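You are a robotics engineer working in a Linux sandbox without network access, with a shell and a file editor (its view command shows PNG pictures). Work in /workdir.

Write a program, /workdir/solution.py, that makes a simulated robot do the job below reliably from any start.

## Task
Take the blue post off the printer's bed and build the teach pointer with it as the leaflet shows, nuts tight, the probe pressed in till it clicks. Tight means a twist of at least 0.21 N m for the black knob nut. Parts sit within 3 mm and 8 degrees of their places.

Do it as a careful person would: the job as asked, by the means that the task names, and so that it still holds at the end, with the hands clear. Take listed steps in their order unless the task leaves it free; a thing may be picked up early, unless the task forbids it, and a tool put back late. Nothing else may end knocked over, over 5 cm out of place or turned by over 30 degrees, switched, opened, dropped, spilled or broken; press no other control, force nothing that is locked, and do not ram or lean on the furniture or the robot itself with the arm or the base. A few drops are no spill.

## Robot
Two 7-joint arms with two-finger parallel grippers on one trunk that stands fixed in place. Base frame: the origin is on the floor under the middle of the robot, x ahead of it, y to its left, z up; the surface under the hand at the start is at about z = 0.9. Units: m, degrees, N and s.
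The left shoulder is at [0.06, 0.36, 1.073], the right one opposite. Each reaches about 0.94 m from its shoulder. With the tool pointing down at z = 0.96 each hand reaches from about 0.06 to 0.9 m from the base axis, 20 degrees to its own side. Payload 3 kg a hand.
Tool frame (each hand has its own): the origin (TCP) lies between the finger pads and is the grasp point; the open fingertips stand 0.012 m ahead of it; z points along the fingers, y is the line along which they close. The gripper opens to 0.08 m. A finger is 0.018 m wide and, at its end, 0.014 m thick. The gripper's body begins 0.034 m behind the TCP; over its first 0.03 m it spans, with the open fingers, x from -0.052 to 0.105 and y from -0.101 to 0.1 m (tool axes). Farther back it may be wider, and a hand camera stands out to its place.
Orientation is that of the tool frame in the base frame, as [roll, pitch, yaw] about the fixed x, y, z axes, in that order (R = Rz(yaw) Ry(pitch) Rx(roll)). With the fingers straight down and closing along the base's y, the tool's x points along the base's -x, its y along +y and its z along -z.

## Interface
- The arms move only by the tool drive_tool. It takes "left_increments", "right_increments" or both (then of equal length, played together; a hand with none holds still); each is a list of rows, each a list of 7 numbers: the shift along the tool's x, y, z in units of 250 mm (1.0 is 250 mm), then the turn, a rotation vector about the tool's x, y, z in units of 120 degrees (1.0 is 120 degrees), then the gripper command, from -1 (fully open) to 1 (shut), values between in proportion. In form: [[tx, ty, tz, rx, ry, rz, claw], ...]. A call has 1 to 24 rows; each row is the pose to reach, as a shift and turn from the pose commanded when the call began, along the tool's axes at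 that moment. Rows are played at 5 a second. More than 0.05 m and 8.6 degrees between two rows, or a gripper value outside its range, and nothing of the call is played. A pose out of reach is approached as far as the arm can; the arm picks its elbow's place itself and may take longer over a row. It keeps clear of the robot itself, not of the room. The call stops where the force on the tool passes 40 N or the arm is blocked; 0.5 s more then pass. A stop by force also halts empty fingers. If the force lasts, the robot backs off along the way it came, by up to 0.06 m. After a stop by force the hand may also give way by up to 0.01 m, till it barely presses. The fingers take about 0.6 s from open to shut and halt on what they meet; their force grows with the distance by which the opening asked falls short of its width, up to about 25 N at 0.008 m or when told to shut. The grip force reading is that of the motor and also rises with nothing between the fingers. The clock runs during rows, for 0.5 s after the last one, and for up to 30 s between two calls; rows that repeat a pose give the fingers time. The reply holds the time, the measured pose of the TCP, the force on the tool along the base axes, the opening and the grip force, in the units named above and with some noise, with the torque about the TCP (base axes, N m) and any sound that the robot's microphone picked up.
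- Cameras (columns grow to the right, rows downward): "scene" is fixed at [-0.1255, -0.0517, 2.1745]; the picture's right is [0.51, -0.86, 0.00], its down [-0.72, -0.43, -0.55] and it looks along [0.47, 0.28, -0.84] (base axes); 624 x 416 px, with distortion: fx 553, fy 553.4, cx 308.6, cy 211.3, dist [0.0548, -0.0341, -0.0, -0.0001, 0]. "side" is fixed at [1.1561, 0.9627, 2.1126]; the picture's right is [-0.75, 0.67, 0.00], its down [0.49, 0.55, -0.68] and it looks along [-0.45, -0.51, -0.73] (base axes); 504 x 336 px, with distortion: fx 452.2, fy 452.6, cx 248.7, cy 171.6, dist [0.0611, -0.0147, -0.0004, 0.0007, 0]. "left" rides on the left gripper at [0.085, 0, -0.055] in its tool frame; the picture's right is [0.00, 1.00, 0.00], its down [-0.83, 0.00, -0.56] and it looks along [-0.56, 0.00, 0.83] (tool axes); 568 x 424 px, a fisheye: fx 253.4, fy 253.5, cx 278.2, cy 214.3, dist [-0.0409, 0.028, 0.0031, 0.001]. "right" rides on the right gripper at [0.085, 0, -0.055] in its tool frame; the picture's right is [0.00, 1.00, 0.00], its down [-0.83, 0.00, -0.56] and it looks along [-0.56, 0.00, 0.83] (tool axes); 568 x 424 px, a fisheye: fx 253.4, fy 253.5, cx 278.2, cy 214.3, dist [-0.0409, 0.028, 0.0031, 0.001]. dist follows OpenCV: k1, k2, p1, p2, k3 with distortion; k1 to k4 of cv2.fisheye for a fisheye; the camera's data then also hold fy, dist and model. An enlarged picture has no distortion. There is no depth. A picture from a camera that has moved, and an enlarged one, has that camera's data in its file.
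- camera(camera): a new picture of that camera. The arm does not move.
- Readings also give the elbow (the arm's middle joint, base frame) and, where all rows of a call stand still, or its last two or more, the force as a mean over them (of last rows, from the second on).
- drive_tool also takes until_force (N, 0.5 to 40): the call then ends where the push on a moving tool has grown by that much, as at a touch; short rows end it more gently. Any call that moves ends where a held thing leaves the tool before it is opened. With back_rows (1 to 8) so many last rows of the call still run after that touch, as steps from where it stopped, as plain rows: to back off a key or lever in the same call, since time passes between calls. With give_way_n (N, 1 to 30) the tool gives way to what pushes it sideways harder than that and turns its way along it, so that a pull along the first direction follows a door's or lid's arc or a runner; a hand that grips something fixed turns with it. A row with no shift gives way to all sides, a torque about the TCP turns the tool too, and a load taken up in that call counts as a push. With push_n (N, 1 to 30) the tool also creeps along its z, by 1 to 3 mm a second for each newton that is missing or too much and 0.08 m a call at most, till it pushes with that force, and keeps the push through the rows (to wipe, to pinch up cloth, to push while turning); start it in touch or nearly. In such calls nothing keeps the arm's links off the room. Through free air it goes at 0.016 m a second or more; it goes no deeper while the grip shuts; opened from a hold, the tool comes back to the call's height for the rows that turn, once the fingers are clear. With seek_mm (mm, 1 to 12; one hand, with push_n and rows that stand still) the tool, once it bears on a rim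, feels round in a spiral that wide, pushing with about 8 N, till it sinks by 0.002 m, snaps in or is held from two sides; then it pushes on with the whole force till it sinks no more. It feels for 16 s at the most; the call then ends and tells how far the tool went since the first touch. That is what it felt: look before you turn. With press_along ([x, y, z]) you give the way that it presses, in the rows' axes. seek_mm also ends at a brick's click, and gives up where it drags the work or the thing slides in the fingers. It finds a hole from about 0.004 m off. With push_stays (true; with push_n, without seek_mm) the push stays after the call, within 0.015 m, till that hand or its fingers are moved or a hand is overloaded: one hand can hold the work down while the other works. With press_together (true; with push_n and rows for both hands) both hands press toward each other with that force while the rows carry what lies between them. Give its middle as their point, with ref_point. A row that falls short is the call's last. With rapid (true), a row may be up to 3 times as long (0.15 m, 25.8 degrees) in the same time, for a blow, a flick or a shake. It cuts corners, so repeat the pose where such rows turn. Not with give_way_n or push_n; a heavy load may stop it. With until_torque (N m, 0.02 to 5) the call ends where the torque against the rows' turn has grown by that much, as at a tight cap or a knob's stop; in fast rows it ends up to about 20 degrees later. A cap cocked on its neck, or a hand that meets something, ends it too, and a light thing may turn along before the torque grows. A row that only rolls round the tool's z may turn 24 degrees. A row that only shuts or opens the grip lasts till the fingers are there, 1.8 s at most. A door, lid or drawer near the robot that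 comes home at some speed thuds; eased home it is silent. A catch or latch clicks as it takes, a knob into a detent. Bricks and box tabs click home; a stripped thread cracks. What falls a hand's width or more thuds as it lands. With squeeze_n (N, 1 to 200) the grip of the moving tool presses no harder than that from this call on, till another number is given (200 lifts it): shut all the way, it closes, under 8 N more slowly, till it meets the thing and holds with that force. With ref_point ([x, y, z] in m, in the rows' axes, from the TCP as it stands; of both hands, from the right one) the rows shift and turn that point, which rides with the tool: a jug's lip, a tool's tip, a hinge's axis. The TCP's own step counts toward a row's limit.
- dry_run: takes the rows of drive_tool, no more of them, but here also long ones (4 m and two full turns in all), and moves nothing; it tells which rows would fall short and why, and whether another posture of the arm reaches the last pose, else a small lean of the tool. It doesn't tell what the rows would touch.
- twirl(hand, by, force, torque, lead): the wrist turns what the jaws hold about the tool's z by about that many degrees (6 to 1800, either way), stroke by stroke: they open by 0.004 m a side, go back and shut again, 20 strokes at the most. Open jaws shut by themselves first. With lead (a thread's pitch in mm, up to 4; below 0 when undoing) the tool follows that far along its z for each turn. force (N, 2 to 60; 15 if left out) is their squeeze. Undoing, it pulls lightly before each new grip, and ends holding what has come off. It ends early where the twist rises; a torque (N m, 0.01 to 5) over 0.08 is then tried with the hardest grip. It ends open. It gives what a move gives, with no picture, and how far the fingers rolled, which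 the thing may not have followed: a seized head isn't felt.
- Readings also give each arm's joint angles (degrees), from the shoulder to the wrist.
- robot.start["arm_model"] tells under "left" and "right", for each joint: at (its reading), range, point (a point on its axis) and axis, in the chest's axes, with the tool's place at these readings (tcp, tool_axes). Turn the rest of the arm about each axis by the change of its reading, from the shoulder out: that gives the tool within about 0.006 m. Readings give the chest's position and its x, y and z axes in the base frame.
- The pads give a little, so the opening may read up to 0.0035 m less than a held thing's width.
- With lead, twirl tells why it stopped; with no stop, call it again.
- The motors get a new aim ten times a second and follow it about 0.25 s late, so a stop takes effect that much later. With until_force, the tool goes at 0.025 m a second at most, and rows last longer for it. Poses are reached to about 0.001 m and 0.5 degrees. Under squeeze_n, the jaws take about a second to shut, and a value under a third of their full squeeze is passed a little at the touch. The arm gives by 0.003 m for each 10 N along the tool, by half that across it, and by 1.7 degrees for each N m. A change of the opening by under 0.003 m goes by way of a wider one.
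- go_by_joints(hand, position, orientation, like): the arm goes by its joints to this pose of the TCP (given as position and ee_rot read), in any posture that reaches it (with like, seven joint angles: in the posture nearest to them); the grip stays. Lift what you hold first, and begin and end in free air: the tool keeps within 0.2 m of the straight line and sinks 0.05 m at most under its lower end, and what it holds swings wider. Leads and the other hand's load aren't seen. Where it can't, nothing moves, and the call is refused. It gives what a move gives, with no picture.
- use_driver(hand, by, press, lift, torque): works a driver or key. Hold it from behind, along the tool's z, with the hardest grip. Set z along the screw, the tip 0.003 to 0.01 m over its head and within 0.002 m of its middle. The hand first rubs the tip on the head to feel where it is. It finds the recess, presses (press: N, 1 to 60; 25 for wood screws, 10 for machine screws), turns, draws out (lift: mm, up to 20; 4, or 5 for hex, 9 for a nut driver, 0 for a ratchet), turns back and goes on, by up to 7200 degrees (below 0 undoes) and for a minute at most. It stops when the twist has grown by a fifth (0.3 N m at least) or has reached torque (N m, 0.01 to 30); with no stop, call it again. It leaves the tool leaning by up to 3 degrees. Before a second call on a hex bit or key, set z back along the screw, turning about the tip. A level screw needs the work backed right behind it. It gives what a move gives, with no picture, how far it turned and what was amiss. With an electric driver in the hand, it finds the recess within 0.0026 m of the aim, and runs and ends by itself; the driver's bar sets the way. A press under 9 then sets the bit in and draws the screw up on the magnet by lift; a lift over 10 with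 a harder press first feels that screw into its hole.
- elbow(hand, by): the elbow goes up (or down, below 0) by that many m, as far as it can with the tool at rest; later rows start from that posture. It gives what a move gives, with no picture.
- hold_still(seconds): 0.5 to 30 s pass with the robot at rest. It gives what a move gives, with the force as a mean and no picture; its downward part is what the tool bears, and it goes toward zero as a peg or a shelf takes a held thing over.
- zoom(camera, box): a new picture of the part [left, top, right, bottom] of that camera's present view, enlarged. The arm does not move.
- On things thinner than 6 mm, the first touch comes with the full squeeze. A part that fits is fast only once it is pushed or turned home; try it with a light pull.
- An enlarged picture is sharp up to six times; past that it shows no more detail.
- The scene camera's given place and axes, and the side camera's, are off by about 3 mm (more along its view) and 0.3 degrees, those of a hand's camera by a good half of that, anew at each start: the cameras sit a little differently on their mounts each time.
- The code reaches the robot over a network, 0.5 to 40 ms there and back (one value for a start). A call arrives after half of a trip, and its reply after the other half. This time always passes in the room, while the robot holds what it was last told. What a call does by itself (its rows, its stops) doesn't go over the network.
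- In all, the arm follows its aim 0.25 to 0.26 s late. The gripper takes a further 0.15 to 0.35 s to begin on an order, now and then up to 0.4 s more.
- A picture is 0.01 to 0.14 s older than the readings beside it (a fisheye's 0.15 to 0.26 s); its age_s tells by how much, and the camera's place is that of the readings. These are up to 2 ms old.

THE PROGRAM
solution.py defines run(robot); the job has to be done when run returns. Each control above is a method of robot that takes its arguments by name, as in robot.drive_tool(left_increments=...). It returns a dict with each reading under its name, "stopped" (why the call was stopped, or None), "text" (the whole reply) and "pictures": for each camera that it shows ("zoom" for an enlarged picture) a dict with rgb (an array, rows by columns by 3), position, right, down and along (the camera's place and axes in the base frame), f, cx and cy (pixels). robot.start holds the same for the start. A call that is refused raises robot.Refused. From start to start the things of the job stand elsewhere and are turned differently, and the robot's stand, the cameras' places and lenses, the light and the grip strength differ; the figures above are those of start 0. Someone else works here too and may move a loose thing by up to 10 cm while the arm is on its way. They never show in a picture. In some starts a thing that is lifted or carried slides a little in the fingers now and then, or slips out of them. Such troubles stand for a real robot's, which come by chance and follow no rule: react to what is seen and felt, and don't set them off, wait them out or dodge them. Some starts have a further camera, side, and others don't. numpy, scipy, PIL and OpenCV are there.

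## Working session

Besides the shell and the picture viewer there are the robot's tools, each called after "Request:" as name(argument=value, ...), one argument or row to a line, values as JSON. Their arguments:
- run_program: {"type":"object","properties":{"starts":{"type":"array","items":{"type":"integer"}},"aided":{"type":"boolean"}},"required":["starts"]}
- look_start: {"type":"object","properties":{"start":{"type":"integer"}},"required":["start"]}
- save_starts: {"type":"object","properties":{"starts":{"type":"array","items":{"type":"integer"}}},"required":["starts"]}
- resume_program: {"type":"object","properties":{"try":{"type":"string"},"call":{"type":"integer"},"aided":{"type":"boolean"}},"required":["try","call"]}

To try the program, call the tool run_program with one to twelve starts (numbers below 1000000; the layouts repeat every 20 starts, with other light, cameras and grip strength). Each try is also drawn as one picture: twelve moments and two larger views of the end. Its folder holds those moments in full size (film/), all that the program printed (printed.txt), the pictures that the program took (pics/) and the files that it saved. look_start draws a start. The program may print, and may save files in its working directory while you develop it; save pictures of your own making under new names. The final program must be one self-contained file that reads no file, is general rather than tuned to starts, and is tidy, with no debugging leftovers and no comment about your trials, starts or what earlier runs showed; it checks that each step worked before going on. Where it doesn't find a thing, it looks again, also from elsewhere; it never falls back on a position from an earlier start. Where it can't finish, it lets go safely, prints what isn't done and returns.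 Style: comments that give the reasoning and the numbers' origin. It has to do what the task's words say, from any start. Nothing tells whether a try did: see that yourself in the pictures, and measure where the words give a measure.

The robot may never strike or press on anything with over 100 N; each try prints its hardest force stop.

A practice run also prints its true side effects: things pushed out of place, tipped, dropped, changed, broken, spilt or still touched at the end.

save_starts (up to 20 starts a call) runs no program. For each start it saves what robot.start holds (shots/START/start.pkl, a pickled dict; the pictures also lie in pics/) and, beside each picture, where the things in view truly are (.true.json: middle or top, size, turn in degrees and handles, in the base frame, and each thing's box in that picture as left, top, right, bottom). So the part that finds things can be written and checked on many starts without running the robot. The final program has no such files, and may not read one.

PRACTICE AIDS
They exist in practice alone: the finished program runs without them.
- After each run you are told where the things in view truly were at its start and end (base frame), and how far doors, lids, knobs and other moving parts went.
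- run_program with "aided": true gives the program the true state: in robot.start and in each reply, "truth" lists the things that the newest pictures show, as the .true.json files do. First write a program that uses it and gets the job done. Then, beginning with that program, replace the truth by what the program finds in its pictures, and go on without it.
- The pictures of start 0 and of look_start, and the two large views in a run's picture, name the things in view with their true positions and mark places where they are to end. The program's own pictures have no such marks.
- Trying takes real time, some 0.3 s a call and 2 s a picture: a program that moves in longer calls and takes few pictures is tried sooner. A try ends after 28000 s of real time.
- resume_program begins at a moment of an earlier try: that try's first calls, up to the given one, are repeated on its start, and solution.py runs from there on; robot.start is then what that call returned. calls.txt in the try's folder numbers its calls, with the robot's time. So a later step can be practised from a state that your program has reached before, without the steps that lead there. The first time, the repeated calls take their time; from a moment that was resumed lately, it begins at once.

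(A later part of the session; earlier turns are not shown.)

```bash
cd /workdir; ls; wc -l src/*.py dev/*.py; cat src/80_job.py
```

```text
dev
old
pics
runs
shots
solution.py
src
start0
   280 src/10_geom.py
    90 src/20_parts.py
   232 src/30_vision.py
    81 src/35_kin.py
   149 src/40_arm.py
   317 src/50_room.py
    47 src/55_crew.py
   182 src/60_plan.py
   372 src/70_find.py
   364 src/80_job.py
    17 dev/cmp.py
    51 dev/dbg.py
    97 dev/dv.py
     6 dev/ed.py
    30 dev/exp.py
    63 dev/lib0.py
    51 dev/lib1.py
    13 dev/m2.py
    30 dev/m3.py
    14 dev/m4.py
    28 dev/m_stand.py
    13 dev/mont.py
    69 dev/off.py
    67 dev/plan_test.py
    32 dev/res.py
     7 dev/show.py
  2702 total


# ---------------------------------------------------------------- the job

TOUCH = 4.0                         # N: well over the force reading's noise of 0.5
PITCH = 1 * MM                      # of the M6 studs
TIGHT = 0.21                        # N m, from the task
NUT_SQUEEZE, FULL_SQUEEZE = 26, 200 # N; the pads slip on a knob at some 0.012 N m for each newton
SEATED = 2.3 * MM                   # a load that stops no higher than this over its seat is on it
MOST_STEPS = 70                     # a job without mishaps takes about 22
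MOST_MISHAPS = 8                    # with one part


def moved_with(change, stops):
    return [(change * tool, opening) for tool, opening in stops]


def height_of_load(arm):
    return arm.pose(arm.held.p)[2]


class Builder:
    def __init__(self, robot):
        self.crew = Crew(robot)
        self.bench = self.crew.bench
        self.finder, self.planner = Finder(self.crew), Planner(self.bench, self.crew.arms)

    def require_room(self, arm, part, stops):
        if np.isinf(Space(self.bench, arm, part).crowding(stops, ROOM_TO_GRIP / 3)):
            raise Trouble(f'there is no room for the hand at the {part.name}')

    def close_in(self, arm, tool):
        """From the hover pose to the grip pose, with open fingers. A touch at the very end is the floor's."""
        arm.move(tool.backed(APPROACH))
        if arm.feel(tool.backed(8 * MM), 1.5 * TOUCH) or arm.feel(tool, TOUCH, 2 * MM):
            if np.linalg.norm(arm.pose.p - tool.p) > 3 * MM:
                arm.move(tool.backed(APPROACH))
                raise Trouble('the fingers met something on the way in')
            arm.move(arm.pose.backed(MM))

    def let_go(self, arm):
        """Open the fingers and draw them back."""
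        if arm.load:
            arm.load.pose, arm.load = arm.pose * arm.held, None
        here = arm.pose
        arm.set_opening(min(arm.width + FINGER_PLAY, WIDEST), squeeze_n=FULL_SQUEEZE)
        arm.feel(here.backed(APPROACH), 3 * TOUCH, 5 * MM)

    # ------------------------------------------------------------ taking and putting down

    def pick(self, part, way):
        arm, before = way.arm, part.pose
        self.crew.travel(way)
        self.finder.check_from_hover(part, arm)
        stops = moved_with(part.pose * before.inv(), way.stops)
        self.require_room(arm, part, stops)
        (tool, arm.width), (lifted, _) = stops[2:]
        part.doubtful = True
        self.close_in(arm, tool)
        arm.set_opening(0)
        # The pads give, so the opening reads up to 3.5 mm less than the part's width.
        if not -6 * MM < arm.opening - arm.width < 3 * MM:
            log('width', arm.opening, arm.width)
            self.let_go(arm)
            raise Trouble(f'the fingers did not close on the {part.name}')
        arm.load, arm.held, part.pose = part, arm.pose.inv() * part.pose, None
        if arm.feel(lifted, 3.5 * TOUCH):
            self.let_go(arm)
            raise Trouble(f'the {part.name} is caught')
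        self.finder.check_in_hand(arm)
        if (arm.pose * arm.held).p[2] - before.p[2] < 4 * MM and part.solid is not YOKE:
            self.let_go(arm)
            raise Trouble(f'the {part.name} did not come up with the fingers')

    def line_up(self, arm, way, held, place_of, also=np.zeros((0, 3))):
        """Look at the load and bring it over its place, till a look calls for no more than a small move.

        The way was planned for the load held like that. place_of(view, planned) gives its exact place.
        Gives the way's stops as they now are.
        """
        planned = way.stops[1][0] * held
        for _ in range(4):
            view = self.finder.check_in_hand(arm, also)
            place = place_of(view, planned)
            stops = [(tool * held * arm.held.inv(), opening) for tool, opening in moved_with(place * planned.inv(), way.stops)]
            self.require_room(arm, arm.load, stops)
            change = arm.aim.step_to(stops[0][0])
            arm.feel(stops[0][0], 2 * TOUCH)
            if np.linalg.norm(change[:3]) < 4 * MM and np.linalg.norm(change[3:]) < np.radians(4):
                return stops
        raise Trouble(f'the {arm.load.name} keeps moving in the fingers')

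    def set_down(self, arm, way):
        part = arm.load
        tool = self.line_up(arm, way, arm.held, lambda view, planned: planned)[1][0]
        touched = arm.feel(tool.raised(-4 * MM), TOUCH, 2 * MM)
        part.doubtful = not touched or abs(arm.pose.p[2] - tool.p[2]) > 3 * MM
        log('set down', touched, (arm.pose.p - tool.p) / MM)
        self.let_go(arm)
        part.pose = self.finder.settled(part, part.pose)

    def put(self, arm, goals):
        """Put the load at the first of the goals that it can be brought to as it is held."""
        part = arm.load
        space = Space(self.bench, arm)
        for goal in goals:
            way = self.planner.place_way(space, part, goal, arm.held, arm.width, (0,) if goal.is_seat else part.spins)
            if way:
                log('put', part.name, goal.is_seat, way)
                self.crew.travel(way)
                return self.insert(arm, way) if goal.is_seat else self.set_down(arm, way)
        raise Trouble(f'there is no place for the {part.name} as it is held')

    def free_hands(self):
        """Put down whatever is held: on a free spot if that works, else straight down from where it is."""
        for arm in self.crew.arms:
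            for _ in range(3):
                if arm.load:
                    self.attempt(self.put, arm, self.planner.rest_goals(arm.load, 180))
            if arm.load:
                self.attempt(arm.feel, arm.aim.raised(TABLE - arm.aim.p[2]), TOUCH, 3 * MM)
                self.let_go(arm)

    def move_on(self, part, goals):
        """Take the part and bring it to the first of the goals that some grip allows. Gives whether one did."""
        goals = iter(goals)
        for goal in goals:
            way = self.planner.choose_pick(part, goal)
            if way:
                log('pick', part.name, goal.is_seat, way)
                self.pick(part, way)
                self.put(way.arm, itertools.chain([goal], goals))
                return True
        return False

    # ------------------------------------------------------------ putting parts together

    def exact_seat(self, part, view, planned):
        """The seat as the picture shows it: over the part that guides it there, and turned like that where it matters."""
        bench, others = self.bench, [(part.solid, view.tool * view.arm.held)]
        if part.base:
            share, base = fit([view], part.base.solid, part.base.pose, spread(0.7, 0.7, 0, 0, 0, 1), 2 * MM, bench.things(part.base) + others)
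            base = base if share > FAIR else part.base.pose
        else:
            share, base = fit([view], STAND, bench.stand, spread(2, 2, 0, 0, 0, 1), 3 * MM, bench.things()[3:] + others)
            base = base if share > FAIR else bench.stand
            bench.move_stand(base)
        seat = min(bench.seats(part), key=lambda seat: np.linalg.norm(seat.p - planned.p))
        mouth = base([0, 0, part.base.solid.box[1, 2]]) if part.base else seat.p
        twist = wrap(base.yaw - planned.yaw, part.period) if part.period > 15 else 0
        log('seat', share, base)
        return upright([*mouth[:2], planned.p[2]], planned.yaw + twist)

    def insert(self, arm, way):
        part, held = arm.load, arm.held
        planned = way.stops[1][0] * held
        around = planned.p + lattice([-1, 1], [-1, 1], [-1, 0]) * 25 * MM + part.entry * UP * (part.solid is not YOKE)
        for _ in range(4):
            stops = self.line_up(arm, way, held, functools.partial(self.exact_seat, part), around)
            gap = self.lower(arm, planned.p[2])
            if part.solid is NUT:
                done = gap < part.stiff + SEATED and self.start_nut(arm, stops)
            elif part.solid is PROBE:
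                done = gap < part.stiff + SEATED and self.press_probe(arm, planned.p[2])
            else:
                # Once on its guide a part needs no more help, and pulling it off again could cock it.
                done = gap < (STUD_TOP - PILLAR_TOP) * MM - 4 * MM if part.solid is YOKE else gap < part.entry - 3.5 * MM
            if done:
                self.let_go(arm)
                arm.settle()
                if not self.finder.shows_seated(part, [arm.zoom(part.pose(part.solid.corners))]):
                    self.finder.check_assembly()
                return
            rise = max(gap, part.entry * (part.solid is not YOKE)) + HOVER
            arm.feel(arm.aim.raised(rise - height_of_load(arm) + planned.p[2]), 4 * TOUCH)
            way = way._replace(stops=[(way.stops[1][0].raised(rise), arm.width), *way.stops[1:]])
        raise Trouble(f'the {part.name} does not go on')

    def lower(self, arm, level):
        """Straight down to the level, feeling round for the way in where the load stops on a rim. Gives how high it stays."""
        part = arm.load
        beyond = 0 if part.solid is COLLAR else 3 * MM
        arm.feel(arm.aim.raised(level + part.stiff - beyond - height_of_load(arm)), TOUCH, (1.2 if part.stiff else 2) * MM)
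        log('lowered', part.name, (height_of_load(arm) - level) / MM, arm.force)
        for _ in range(2):
            if height_of_load(arm) - level > part.stiff + SEATED:
                self.finder.check_in_hand(arm)          # it may only have slid in the fingers
            if height_of_load(arm) - level > part.stiff + SEATED:
                arm.seek(1.5 * TOUCH)
                log('sought', part.name, (height_of_load(arm) - level) / MM, arm.force, arm.reply['stopped'])
        return height_of_load(arm) - level

    def press_probe(self, arm, level):
        """Through the catch in the cap's bore. Gives whether that clicked, or else the probe is seen to be home."""
        # The catch gives at about 12 N, and the probe slides in the fingers at about 20 N.
        for _ in range(3):
            arm.feel(arm.aim.raised(level - 6 * MM - height_of_load(arm)), max(17 - abs(arm.force[2]), 3), 0.8 * MM)
            log('press', (height_of_load(arm) - level) / MM, arm.force, arm.reply['stopped'])
            heard = str(arm.reply.get('heard'))
            arm.feel(arm.pose, 5 * TOUCH)               # takes the push off
            if 'snap' in heard or 'click' in heard:
                return True
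            self.finder.check_in_hand(arm)
        return height_of_load(arm) - level < SEATED

    # ------------------------------------------------------------ the nuts

    def screw(self, arm, centre, degrees, **options):
        """Turn clockwise about the stud, going down with its thread. Gives whether the twist stopped that."""
        poses = [turned_about(centre, -a, arm.aim).raised(-PITCH * a / 360) for a in spaced(0, degrees, 8)[1:]]
        return bool(arm.play(poses, **options))

    def start_nut(self, arm, stops):
        """Turn the nut, which is on the stud's tip, on to the thread. Gives whether it then holds against a light pull."""
        self.screw(arm, (arm.pose * arm.held).p, angle_between(stops[1][0].R[:, 1], stops[2][0].R[:, 1]), until_torque=0.15)
        log('nut turned', arm.force, arm.reply['stopped'])
        turned = arm.aim
        arm.feel(turned.raised(3 * MM), 3, MM) if not arm.load.tries else None
        if arm.load.tries: return True
        arm.settle()
        log('pull', (arm.pose.p - turned.p) / MM, (arm.aim.p - turned.p) / MM, arm.force)
        holds = arm.force[2] < -1.5
        if holds:
            arm.feel(turned, TOUCH)
        else:
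            arm.load.tries = 1
        return holds

    def run_down(self, arm, nut, seat, tool, stroke):
        """Stroke after stroke, from the tool pose on. Gives whether the twist got to TIGHT in two strokes running."""
        firm = 0
        for _ in range(int((nut.pose.p[2] - seat.p[2] + 2 * MM) / PITCH * 360 / stroke) + 3):
            # A strong gripper is held back, lest it turn the stand along or strip the thread.
            arm.set_opening(0, squeeze_n=NUT_SQUEEZE)
            if abs(arm.opening - arm.width) > 4 * MM:
                break
            stopped = self.screw(arm, nut.pose.p, stroke, until_torque=1.05 * TIGHT)
            turned = angle_between(arm.aim.R[:, 1], tool.R[:, 1])
            log('stroke', stopped, turned, arm.reading('torque'), arm.force, arm.opening, arm.reading('grasp_force'))
            firm = firm + 1 if stopped else 0
            if stopped and turned < stroke - 8:
                self.screw(arm, nut.pose.p, min(30, stroke - turned))       # on till the pads slip, for a margin
                log('slip', arm.reading('torque'), arm.force)
            sunk = min(PITCH * turned / 360, nut.pose.p[2] - seat.p[2])
            nut.pose, tool = nut.pose.raised(-sunk), tool.raised(-sunk)
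            if firm == 2:
                break
            arm.set_opening(arm.width + FINGER_PLAY, squeeze_n=FULL_SQUEEZE)
            arm.play(line(arm.aim, tool, 20 * MM, 18) + [tool], rapid=True)
        self.let_go(arm)
        return firm == 2

    def tighten(self, nut):
        """The post keeps the hand from turning round, so the nut is turned in strokes."""
        seat = self.bench.seat_of(nut)
        way = self.planner.stroke_way(nut, seat)
        if not way:
            raise Trouble('there is no room to turn the nut')
        log('strokes', way)
        arm, (tool, opening), (turned, _) = way.arm, *way.stops[1:3]
        arm.width = opening - FINGER_PLAY
        self.crew.travel(way)
        self.finder.check_from_hover(nut, arm, ON_STUD)
        tool = tool.shifted(nut.pose.p - seat.p)
        self.close_in(arm, tool)
        nut.tight = self.run_down(arm, nut, seat, tool, angle_between(tool.R[:, 1], turned.R[:, 1]))
        nut.tries += 1
        if not nut.tight and nut.tries < 3:
            nut.doubtful = True
            raise Trouble('the nut has not got tight')

    # ------------------------------------------------------------ the steps

    def attempt(self, step, *arguments):
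        """Run a step. Gives whether it went without trouble; if not, the next try will go about it another way."""
        try:
            step(*arguments)
            return True
        except Trouble as trouble:
            print('Trouble:', trouble)
            if self.crew.working:
                self.crew.working.arm.mishaps.append(self.crew.working.stops[0][0])
            return False

    def persist(self, step, *arguments, tries):
        for _ in range(tries):
            if self.attempt(step, *arguments):
                return
            self.free_hands()
        raise Trouble(f'no success in {tries} tries')

    def look_round(self):
        """Find the bench, set the cameras right, and find the parts on the tray."""
        bench, finder, post = self.bench, self.finder, self.bench.parts[1]
        finder.find_bench()
        for arm in self.crew.arms:
            self.persist(finder.calibrate, arm, tries=3)
        views = finder.survey()
        finder.measure_tray(views)
        finder.take_stock(views, post)
        for part in bench.parts:
            if part.doubtful and part is not post:
                self.attempt(finder.locate, part)

    def take_off_bed(self, post):
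        if post.doubtful and not self.finder.find_post_on_bed(post):
            self.finder.locate(post)
        if self.bench.bed.inv()(post.pose.p)[0] > -0.12 and not self.move_on(post, self.planner.rest_goals(post, post.pose.tilt)):
            post.doubtful = True
            raise Trouble('the blue post cannot be gripped on the bed')

    def make_room(self, part):
        if not any(self.move_on(other, self.planner.rest_goals(other, other.pose.tilt)) for other in self.planner.in_the_way(part)):
            part.doubtful = True
            raise Trouble(f'the {part.name} cannot be gripped where it is')

    def advance(self, part):
        """One step with the part that is due: to its seat if it can go there as it lies, else to where it can be gripped better."""
        if part.doubtful or not part.pose:
            self.finder.locate(part)
        if not self.bench.seat_of(part):
            if not self.move_on(part, self.planner.goals(part)):
                self.make_room(part)
            return
        if part.solid is NUT:
            self.tighten(part)
        self.bench.built.append(part)
        # Tightening drags the stand a little.
        if part.solid is NUT or not self.bench.due:
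            self.finder.check_assembly()

    def recover(self, thoroughly):
        """After a mishap other things may have moved, too."""
        self.free_hands()
        if self.bench.built:
            self.attempt(self.finder.check_assembly)
        if thoroughly:
            self.attempt(lambda: self.finder.take_stock(self.finder.survey()))

    def assemble(self):
        bench, mishaps = self.bench, Counter()
        for _ in range(MOST_STEPS):
            part = bench.due
            if not part or mishaps[part] == MOST_MISHAPS:
                return
            if not self.attempt(self.advance, part):
                mishaps[part] += 1
                self.recover(mishaps[part] % 2 == 0)

    def build(self):
        self.look_round()
        self.persist(self.take_off_bed, self.bench.parts[1], tries=MOST_MISHAPS)
        self.assemble()


def run(robot):
    builder = Builder(robot)
    builder.attempt(builder.build)
    builder.free_hands()
    builder.attempt(builder.crew.park)
    bench = builder.bench
    undone = [f'the {part.name} is not built in' for part in bench.parts if part not in bench.built]
    undone += [f'a {part.name} may not be tight' for part in bench.built if part.solid is NUT and not part.tight]
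    print('Not done: ' + '; '.join(undone) if undone else 'The teach pointer is built.')
```

```bash
cd /workdir; cat src/10_geom.py src/20_parts.py src/40_arm.py
```

```text
import functools
import heapq
import itertools
import warnings
from collections import Counter, namedtuple

import cv2
import numpy as np
from scipy.spatial import cKDTree
from scipy.spatial.transform import Rotation

MM = 0.001
UP = np.array([0.0, 0.0, 1.0])


class Trouble(Exception):
    """A step did not work out."""


# ---------------------------------------------------------------- frames

@functools.lru_cache(4096)
def turn(axis, degrees):
    return Rotation.from_euler(axis, degrees, degrees=True).as_matrix()


def from_rotvec(radians):
    return Rotation.from_rotvec(radians).as_matrix()


def unit(v):
    v = np.asarray(v, float)
    return v / np.maximum(np.linalg.norm(v, axis=-1, keepdims=True), 1e-12)


def wrap(degrees, period=360.0):
    return (degrees + period / 2) % period - period / 2


def heading(v):
    return float(np.degrees(np.arctan2(v[1], v[0])))


def angle_between(a, b):
    return float(np.degrees(np.arccos(np.clip(unit(a) @ unit(b), -1, 1))))


def swing(a, b):
    """The smallest rotation that takes direction a to direction b."""
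    return from_rotvec(unit(np.cross(a, b)) * np.radians(angle_between(a, b)))


class Pose:
    """A rigid placement. a * b chains two of them; a(points) carries points out of a's frame."""

    def __init__(self, p=(0, 0, 0), R=np.eye(3)):
        self.p = np.array(p, float)
        self.R = np.array(R, float)

    def __mul__(self, other):
        return Pose(self(other.p), self.R @ other.R)

    def __call__(self, points):
        return np.asarray(points, float) @ self.R.T + self.p

    def inv(self):
        return Pose(-self.R.T @ self.p, self.R.T)

    def shifted(self, by):
        return Pose(self.p + by, self.R)

    def raised(self, by):
        return self.shifted(by * UP)

    def backed(self, by):
        """Drawn back along its own z."""
        return self.shifted(-by * self.axis)

    def spun(self, degrees):
        """Turned about its own z."""
        return Pose(self.p, self.R @ turn('z', degrees))

    def nudged(self, step):
        """Moved by a small shift and rotation vector along its own axes."""
        return self * Pose(step[:3], from_rotvec(step[3:]))

    def step_to(self, other):
        rel = self.inv() * other
        return np.r_[rel.p, Rotation.from_matrix(rel.R).as_rotvec()]

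    @property
    def axis(self):
        return self.R[:, 2]

    @property
    def yaw(self):
        return heading(swing(self.axis, UP) @ self.R[:, 0])

    @property
    def tilt(self):
        return angle_between(self.axis, UP)


def upright(p, yaw=0.0):
    return Pose(p, turn('z', yaw))


# ---------------------------------------------------------------- solids
# A solid gives its edges, to be matched with pictures, and its skin, to keep the hands off it.

EDGE_SPACING, SKIN_SPACING = 1.5 * MM, 3 * MM


def ring(radius, count, at=(0, 0), phase=0.0):
    a = np.radians(phase) + np.arange(count) * 2 * np.pi / count
    return np.c_[at[0] + radius * np.cos(a), at[1] + radius * np.sin(a)]


def at_height(flat, z):
    return np.c_[flat, np.broadcast_to(z, len(flat))]


def lattice(*lines):
    return np.stack(np.meshgrid(*lines, indexing='ij'), -1).reshape(-1, len(lines))


def spaced(first, last, spacing):
    return np.linspace(first, last, int(abs(last - first) / spacing) + 2)


def block_skin(block, spacing):
    """Points all over the faces of a block given by its low and high corner."""
    lines = [spaced(low, high, spacing) for low, high in zip(*block)]
    return np.vstack([lattice(*lines[:k], lines[k][[0, -1]], *lines[k + 1:]) for k in range(3)])


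def along_segments(starts, ends, spacing):
    """Points and directions spread over straight edges, off their very ends."""
    points, directions = [np.zeros((0, 3))], [np.zeros((0, 3))]
    for a, b in zip(starts, ends):
        count = max(1, int(np.linalg.norm(b - a) / spacing))
        points.append(a + np.outer((np.arange(count) + 0.5) / count, b - a))
        directions.append(np.tile(unit(b - a), (count, 1)))
    return np.vstack(points), np.vstack(directions)


class Lines:
    """Mere lines through the given corners (mm). They can be seen, but hide nothing."""
    raster = None

    def __init__(self, *paths, spacing=EDGE_SPACING):
        paths = [np.array(path, float) * MM for path in paths]
        self.lines = along_segments(np.vstack([p[:-1] for p in paths]), np.vstack([p[1:] for p in paths]), spacing)
        self.skin = self.lines[0]

    def edges(self, eye):
        return self.lines


class Body:
    """A piece made from a flat section, which is kept as a raster to test points against."""
    CELL = 0.2 * MM

    def rasterise(self, outline, holes=()):
        self.corner = outline.min(0) - 4 * self.CELL
        columns, rows = ((outline.max(0) - self.corner) / self.CELL).astype(int) + 5
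        raster = np.zeros((rows, columns), np.uint8)
        for polygon, value in [(outline, 1)] + [(hole, 0) for hole in holes]:
            cv2.fillPoly(raster, [np.round((polygon - self.corner) / self.CELL).astype(np.int32)], value)
        # Shaved a little, so that an edge does not hide itself.
        self.raster = cv2.erode(raster, np.ones((5, 5), np.uint8)).astype(bool)

    def in_section(self, u, v):
        rows, columns = self.raster.shape
        i = np.clip(np.round((u - self.corner[0]) / self.CELL), 0, columns - 1).astype(int)
        j = np.clip(np.round((v - self.corner[1]) / self.CELL), 0, rows - 1).astype(int)
        return self.raster[j, i]


class Lathe(Body):
    """A turned body. profile: (radius, height) in mm; a third entry of 0 marks a rim too soft to show."""

    def __init__(self, profile, at=(0, 0)):
        self.at = np.array([at[0], at[1], 0.0]) * MM
        self.profile = np.array([p[:2] for p in profile], float) * MM
        self.rims = [rz for rz, p in zip(self.profile, profile) if rz[0] > 0.5 * MM and len(p) == 2]
        section = self.profile.copy()
        section[section[:, 0] == 0, 0] = -1 * MM
        self.rasterise(section)
        corners = at_height(self.profile, 0)
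        section = np.vstack([corners, along_segments(corners, np.roll(corners, -1, 0), SKIN_SPACING)[0]])
        self.skin = self.at + np.vstack([at_height(ring(r, 4 + 4 * int(1.6 * r / SKIN_SPACING)), z) for r, z, _ in section])

    def inside(self, points):
        q = points - self.at
        return self.in_section(np.hypot(q[..., 0], q[..., 1]), q[..., 2])

    def edges(self, eye):
        points, directions = [], []
        for radius, z in self.rims:
            circle = ring(1.0, int(np.clip(2 * np.pi * radius / EDGE_SPACING, 16, 90)))
            points.append(at_height(circle * radius, z))
            directions.append(at_height(circle[:, ::-1] * [-1, 1], 0))
        # The outline of each cone or cylinder: where its surface normal is square to the line of sight.
        eye = eye - self.at
        reach, bearing = np.hypot(eye[0], eye[1]), np.arctan2(eye[1], eye[0])
        starts, ends = [], []
        for (r0, z0), (r1, z1) in zip(self.profile[:-1], self.profile[1:]):
            if z1 - z0 < 2 * MM:
                continue
            cosine = (r0 + (r1 - r0) / (z1 - z0) * (eye[2] - z0)) / max(reach, 1e-9)
            if abs(cosine) < 0.98:
                for a in (bearing + np.arccos(cosine), bearing - np.arccos(cosine)):
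                    starts.append(np.array([r0 * np.cos(a), r0 * np.sin(a), z0]))
                    ends.append(np.array([r1 * np.cos(a), r1 * np.sin(a), z1]))
        sides = along_segments(starts, ends, EDGE_SPACING)
        return np.vstack(points + [sides[0]]) + self.at, np.vstack(directions + [sides[1]])


class Prism(Body):
    """An outline with holes (mm), drawn up between two heights. Only the named faces' edges are used."""

    def __init__(self, outline, low, high, holes=(), faces=('top', 'bottom')):
        loops = [np.array(loop, float) * MM for loop in [outline, *holes]]
        self.low, self.high = low * MM, high * MM
        self.rasterise(loops[0], loops[1:])
        starts, ends = np.vstack(loops), np.vstack([np.roll(loop, -1, 0) for loop in loops])
        rim, directions = along_segments(at_height(starts, 0), at_height(ends, 0), EDGE_SPACING)
        heights = [{'top': self.high, 'bottom': self.low}[face] for face in faces]
        self.lines = (np.reshape([rim + z * UP for z in heights], (-1, 3)), np.tile(directions, (len(heights), 1)))
        face = lattice(*[spaced(a, b, SKIN_SPACING) for a, b in zip(starts.min(0), starts.max(0))])
        face = face[self.in_section(*face.T)]
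        self.skin = np.vstack([rim[::2] + z * UP for z in spaced(self.low, self.high, SKIN_SPACING)]
                              + [at_height(face, z) for z in (self.low, self.high)])

    def inside(self, points):
        z = points[..., 2]
        return (z > self.low + 0.3 * MM) & (z < self.high - 0.3 * MM) & self.in_section(points[..., 0], points[..., 1])

    def edges(self, eye):
        return self.lines


def bounds(points):
    return np.array([points.min(0), points.max(0)])


class Solid:
    """Pieces joined into one thing. Its frame has z along its axis and the origin under its foot."""

    def __init__(self, *pieces):
        self.pieces = pieces
        self.bodies = [(piece, bounds(piece.skin)) for piece in pieces if piece.raster is not None]
        self.skin = np.vstack([piece.skin for piece in pieces])
        self.sparse_skin = self.skin[np.unique(np.round(self.skin / (7 * MM)), axis=0, return_index=True)[1]]
        self.box = bounds(self.skin)
        self.middle, self.corners = self.box.mean(0), lattice(*self.box.T)
        self.radius = np.linalg.norm(self.skin - self.middle, axis=1).max()

    def edges(self, eye):
        found = [piece.edges(eye) for piece in self.pieces]
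        return np.vstack([f[0] for f in found]), np.vstack([f[1] for f in found])

    def hides(self, points, eye):
        """Which of the points this solid hides from the eye (all in its own frame)."""
        hidden = np.zeros(len(points), bool)
        for piece, box in self.bodies:
            enter, leave = crossing(box, points, eye)
            i = np.flatnonzero((leave > enter) & ~hidden)
            t = enter[i, None] + (leave - enter)[i, None] * np.linspace(0, 1, 40) ** 1.5
            hidden[i] = piece.inside(points[i, None] + t[..., None] * (eye - points[i, None])).any(1)
        return hidden


def crossing(box, points, eye):
    """Where the way from each point to the eye enters and leaves a box, as fractions of that way."""
    rays = eye - points
    rays[np.abs(rays) < 1e-9] = 1e-9
    t = (box[:, None] - points) / rays
    return np.maximum(t.min(0).max(1), 0), np.minimum(t.max(0).min(1), 1)


# ---------------------------------------------------------------- the kit
# Sizes in mm, measured on the parts with the hand cameras. Built up, every part has yaw 0 in the
# stand's frame, whose y runs through the two studs.

STUD_Y = 58.65
FLANGE_TOP, PILLAR_TOP, STUD_TOP = 24.2, 67.6, 84.8
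PIN_CIRCLE, PIN_BEARING = 24.9, 181.0
PINS = ring(PIN_CIRCLE, 3, phase=PIN_BEARING)
KEY_AT = (-2.0, 0.55)               # the triangular key is off centre, so the adapter fits one way only
POST_FOOT, POST_NECK = (31.9, 10.7), (15.9, 51.4)


def rectangle(half_x, half_y, at=(0, 0), rounded=0.0):
    corners = [(half_x, half_y), (-half_x, half_y), (-half_x, -half_y), (half_x, -half_y)]
    arcs = [ring(rounded, 20, corner - np.sign(corner) * rounded, 90 * k)[:6 if rounded else 1]
            for k, corner in enumerate(corners)]
    return np.vstack(arcs) + at


def yoke_outline(waist=29.2, end=12.2):
    """The band round the middle eye and the two stud eyes."""
    a = np.arccos((waist - end) / STUD_Y)
    arcs = [(STUD_Y, end, -a, a), (0, waist, a, np.pi - a),
            (-STUD_Y, end, np.pi - a, np.pi + a), (0, waist, np.pi + a, 2 * np.pi - a)]
    return [(-radius * np.sin(t), y + radius * np.cos(t))
            for y, radius, first, last in arcs for t in np.linspace(first, last, 12)]


def mouth_in_cone(pin):
    """The rim of the counterbore over a pin hole, where it breaks through the post's cone."""
    flat = ring(5.2, 48, pin)[np.r_[:48, 0]]
    return at_height(flat, np.interp(np.hypot(*flat.T), *zip(POST_NECK, POST_FOOT)))


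STAND = Solid(
    Prism(rectangle(44.9, 72), 0, 12.5, faces=('top',)),
    Lathe([(0, 12.5), (31.4, 12.5, 0), (31.4, FLANGE_TOP - 0.6, 0), (30.85, FLANGE_TOP), (0, FLANGE_TOP)]),
    Prism(ring(16, 3, KEY_AT, PIN_BEARING), FLANGE_TOP, 31, faces=()),
    *[Lathe([(0, 12.5), (6.95, 12.5, 0), (6.95, PILLAR_TOP), (2.87, PILLAR_TOP, 0), (2.87, STUD_TOP - 1, 0),
             (1.95, STUD_TOP), (0, STUD_TOP)], at=(0, y)) for y in (-STUD_Y, STUD_Y)])
ADAPTER = Solid(
    Prism(ring(30, 120), 0, 11.5, holes=[ring(17, 3, KEY_AT, PIN_BEARING)]),
    *[Lathe([(0, 11.5), (2.8, 11.5, 0), (2.8, 19.9, 0), (1.5, 21.4), (0, 21.4)], at=pin) for pin in PINS])
POST = Solid(Lathe([(0, 0), (31.9, 0), (*POST_FOOT, 0), (*POST_NECK, 0), (15.9, 134.3), (12.4, 137.9), (0, 137.9)]),
             Lines(*[mouth_in_cone(pin) for pin in PINS]))
YOKE = Solid(Prism(yoke_outline(), 0, 10, holes=[ring(25.2, 100), *[ring(3.4, 14, (0, y)) for y in (-STUD_Y, STUD_Y)]]))
NUT = Solid(Lathe([(3, 0), (8.3, 0), (8.3, 8.3, 0), (13.8, 8.3), (13.8, 18.3, 0), (13.1, 18.9), (4.1, 18.9),
                   (3, 17.9, 0)]))
COLLAR = Solid(Lathe([(21, 0), (27.4, 0), (27.4, 11.8), (23.2, 11.8, 0), (23.2, 50.9, 0), (21.6, 51.9),
                      (17.6, 51.9), (16.6, 50.9, 0), (16.6, 11, 0), (21, 11, 0)]))
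CAP = Solid(Lathe([(16.5, 0), (19.8, 0, 0), (20.75, 1), (20.75, 22.5), (20, 23, 0), (20.2, 27, 0), (18, 29),
                   (9.1, 29), (9.1, 38.2, 0), (8.35, 39.2), (5.1, 39.2), (4.3, 38.2), (4.3, 26, 0), (0, 26),
                   (0, 24), (16.5, 24, 0)]))
PROBE = Solid(Lathe([(0, 0), (4, 0), (4, 10.5, 0), (6.55, 10.5), (6.55, 35.6), (0.6, 52.5, 0), (0, 52.5)]))
GUARD = Solid(Lathe([(7, 0), (10.05, 0), (10.05, 44.7), (8.55, 46.2), (0, 46.2), (0, 44), (7, 44, 0)]))

# ---------------------------------------------------------------- the bench
# Each thing in its own frame, x away from the robot, z from the table top. All are looked for anew.

TABLE = 0.9                         # the task gives the height of the surface under the hands
TRAY_FLOOR, TRAY_RIM, REST_TOP, BED_TOP = 4, 12, 14, 89
TRAY_INSIDE = (94.7, 254.7)
TABLE_EDGE = -145                   # the near one, from the tray's middle
TRAY_WALLS = rectangle(97.7, 257.7, rounded=13), rectangle(*TRAY_INSIDE, rounded=10)
TRAY = Solid(Prism(TRAY_WALLS[0], 0, TRAY_RIM, holes=TRAY_WALLS[1:], faces=('top',)),
             Lines(*[at_height(np.vstack([wall, wall[:1]]), z) for wall, z in zip(TRAY_WALLS, (0, TRAY_FLOOR))], spacing=3 * MM))
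YOKE_RESTS = [(45, 115), (45, 205)]
PROBE_CUP, STAND_PLACE = (40, -205), (10, 0)
TRAY_FITTINGS = Solid(*[Prism(rectangle(25, 4, at), TRAY_FLOOR, REST_TOP) for at in YOKE_RESTS],
                      Lathe([(4.5, TRAY_FLOOR, 0), (11.15, TRAY_FLOOR), (11.15, 11.8), (4.5, 11.8)], at=PROBE_CUP))

# The leaflet's easel, from the middle of its edge next to the tray: the lines of that end, and its skin: the board,
# and from where the ribs behind it begin a whole wedge.
EASEL = np.array([(96.5, 0, 1), (-96.5, 0, 1), (56, 0, 264)])
LEAFLET = Solid(Lines(EASEL, *[[corner, corner + (0, length, 0)] for corner, length in zip(EASEL, (60, 150, 150))],
                      spacing=4 * MM))
LEAFLET_SKIN = np.vstack([Lines(EASEL[[1, 2, 0][:2 + (y > 45)]] + (0, y, 0), spacing=5 * MM).skin for y in range(0, 421, 12)])

# The printer, from under the middle of its bed: the copper plate, and blocks that the arms keep out of.
BED = Solid(Lines(at_height(rectangle(84, 85)[[0, 1, 2, 3, 0]], BED_TOP), spacing=3 * MM))
PRINTER_BLOCKS = np.array([
    [(-107, -310, 0), (120, -133, 410)], [(-100, 167, 0), (120, 220, 410)],      # its two sides
    [(-100, -133, 365), (120, 167, 410)], [(-107, -133, 0), (-60, 167, 55)],     # top and base
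    [(-122, -105, 0), (105, 105, 92)],                                           # the bed's carrier
    [(-12, -115, 272), (15, 107, 365)], [(15, -115, 250), (120, 107, 365)],      # cable chain and head
    [(20, 95, 0), (120, 167, 365)], [(20, -133, 0), (120, -105, 365)],           # the two lead screws
    [(-60, -310, 410), (120, 220, 640)], [(-125, 250, 0), (0, 615, 260)]]) * MM  # spool, and the laptop beside it
PRINTER_SKIN = np.vstack([block_skin(block, 12 * MM) for block in PRINTER_BLOCKS])


# ---------------------------------------------------------------- an arm

FINGERS_DOWN = np.diag([-1.0, 1.0, -1.0])


def tool_pose(p, yaw=0.0, lean=0.0):
    """Fingers down, the camera looking toward yaw; lean swings the fingertips that way too."""
    return Pose(p, turn('z', yaw) @ turn('y', -lean) @ FINGERS_DOWN)


def line(start, end, pace, spin=7.5):
    """Poses from after start to end, at most pace and spin (degrees) apart."""
    step = start.step_to(end)
    count = int(max(np.linalg.norm(step[:3]) / pace, np.degrees(np.linalg.norm(step[3:])) / spin)) + 1
    return [start.nudged(step * (k + 1) / count) for k in range(count)]


class Arm:
    """One arm with its hand and camera. load is the part in the fingers, held its pose in the tool frame, width the grip's."""

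    def __init__(self, robot, side):
        self.robot, self.side, self.reply = robot, side, robot.start
        self.chain = Chain(robot.start, side)
        self.lens = robot.start['pictures'][side]
        axes = np.c_[self.lens['right'], self.lens['down'], self.lens['along']]
        self.mount = self.pose.inv() * Pose(self.lens['position'], Rotation.from_matrix(axes).as_matrix())
        self.aim, self.claw = self.pose, -1.0
        self.load = self.held = self.width = None
        self.mishaps = []           # the poses that it was working from when something went wrong

    def bad_luck(self, tool):
        """A cost that makes the next try differ from those that failed."""
        steps = [tool.step_to(mishap) for mishap in self.mishaps]
        return sum(np.linalg.norm(step[:3]) < 30 * MM and np.linalg.norm(step[3:]) < np.radians(25) for step in steps)

    def reading(self, name):
        return self.reply[f'{self.side}_{name}']

    @property
    def pose(self):
        return Pose(self.reading('position'), Rotation.from_euler('xyz', self.reading('ee_rot'), degrees=True).as_matrix())

    @property
    def opening(self):
        return self.reading('gripper_width')

    @property
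    def force(self):
        return np.array(self.reading('wrist_force'))

    @property
    def joints(self):
        return np.radians(self.reading('joint angles'))

    def call(self, control, aim=None, **arguments):
        """Run one of the robot's controls that is to end at aim. Raises Trouble where the load is lost on the way."""
        try:
            self.reply = control(**arguments)
        except self.robot.Refused as refusal:
            raise Trouble(f'the {self.side} arm refused: {refusal}') from None
        self.aim = self.pose if 'is now the measured one' in self.reply['text'] else aim or self.aim
        if self.load and ('left the tool' in (self.reply['stopped'] or '') or self.opening < 0.4 * self.width):
            part, self.load, self.aim = self.load, None, self.pose
            raise Trouble(f'the {part.name} slipped out of the fingers')
        return self.reply['stopped']

    def play(self, poses, **options):
        """Run through the poses. Gives why the arm stopped early, if it did.

        Rows count from the commanded pose, which is not among the readings, so aim keeps track of it.
        """
        for i in range(0, len(poses), 24):
            first, batch = self.aim, poses[i:i + 24]
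            rows = [np.r_[step[:3] / 0.25, np.degrees(step[3:]) / 120, self.claw].tolist() for step in map(first.step_to, batch)]
            if self.call(self.robot.drive_tool, batch[-1], **{f'{self.side}_increments': rows}, **options):
                if self.aim is batch[-1]:
                    # The command then lies on the way, as far along as the tool got.
                    way = [pose for a, b in zip([first, *batch], batch) for pose in line(a, b, 0.2 * MM, 0.2)]
                    self.aim = min([first, *way], key=lambda pose: np.linalg.norm(pose.step_to(self.pose) * [1, 1, 1, 0.1, 0.1, 0.1]))
                break
        return self.reply['stopped']

    def confirm_arrival(self, target):
        step = self.pose.step_to(target)
        if self.reply['stopped'] or np.linalg.norm(step[:3]) > 6 * MM or np.degrees(np.linalg.norm(step[3:])) > 2.5:
            self.aim = self.pose
            raise Trouble(f'the {self.side} arm did not get to {np.round(target.p, 3)}: {self.reply["stopped"]}')

    def move(self, *targets, pace=20 * MM):
        """Straight through free air. The arm lags, so a row is repeated at each corner."""
        self.play([pose for a, b in zip([self.aim, *targets], targets) for pose in [*line(a, b, pace), b]])
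        self.confirm_arrival(targets[-1])

    def feel(self, target, force, pace=4 * MM):
        """Straight and slowly, till the push grows by force. Gives whether it did."""
        return bool(self.play(line(self.aim, target, pace, 3.0), until_force=force))

    def seek(self, force):
        """Press down, and feel round for the hole that the load has missed."""
        self.play([self.aim] * 2, push_n=force, seek_mm=4, press_along=(self.aim.R.T @ -UP).tolist())
        self.aim = self.pose

    def swing(self, postures, last):
        """By the joints, through the postures to the pose last. In pieces of 50 degrees, which keep the tool as near
        to a straight line as go_by_joints demands."""
        steps = [q for a, b in zip([self.joints, *postures], postures) if np.abs(b - a).max() > np.radians(2)
                 for q in np.linspace(a, b, int(np.abs(b - a)[:6].max() / np.radians(50)) + 2)[1:]] or postures[-1:]
        targets = [Pose(p, R) for p, R in zip(*self.chain.forward(np.array(steps))[2:])]
        for posture, target in zip(steps, targets[:-1] + [last]):
            with warnings.catch_warnings():
                warnings.simplefilter('ignore')     # of a level tool's many Euler angles, any will do
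                angles = Rotation.from_matrix(target.R).as_euler('xyz', degrees=True)
            self.call(self.robot.go_by_joints, target, hand=self.side, position=target.p.tolist(),
                      orientation=angles.tolist(), like=np.degrees(posture).tolist())
            self.confirm_arrival(target)

    def set_opening(self, width, **options):
        self.claw = float(np.clip(1 - 2 * width / WIDEST, -1, 1))
        self.play([self.aim] * 2, **options)

    def settle(self):
        """Let the arm come to rest, and the camera's picture (up to 0.26 s old) catch up."""
        self.call(self.robot.hold_still, seconds=0.5)

    def look(self):
        return View(self.robot.camera(camera=self.side)['pictures'][self.side], self)

    def zoom(self, points, margin=8 * MM):
        """An enlarged picture that frames the points."""
        seen = (self.pose * self.mount).inv()(np.atleast_2d(points))
        uv = to_pixels(self.lens, seen)
        size = np.array(self.lens['rgb'].shape[1::-1])
        half = np.ptp(uv, axis=0).max() / 2 + margin * self.lens['f'] / np.linalg.norm(seen, axis=1).min()
        half = np.clip(half, size[0] / 12, 0.45 * size[1])     # sharp up to six times
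        middle = np.clip((uv.min(0) + uv.max(0)) / 2, half, size - 1 - half)
        box = [int(v) for v in np.r_[middle - half, middle + half]]
        return View(self.robot.zoom(camera=self.side, box=box)['pictures']['zoom'], self)

    def viewpoint(self, target, distance, yaw, elevation):
        """The tool pose from which the camera sees target at that distance, heading and angle below level.

        The camera looks 56 degrees below level with the fingers straight down. The target is put 14 degrees
        off the picture's middle, away from the fingers.
        """
        R = tool_pose((0, 0, 0), yaw, 56 + 14 - elevation).R
        sight = turn('z', yaw) @ turn('y', elevation) @ [1, 0, 0]
        return Pose(target - distance * sight - R @ self.mount.p, R)
```

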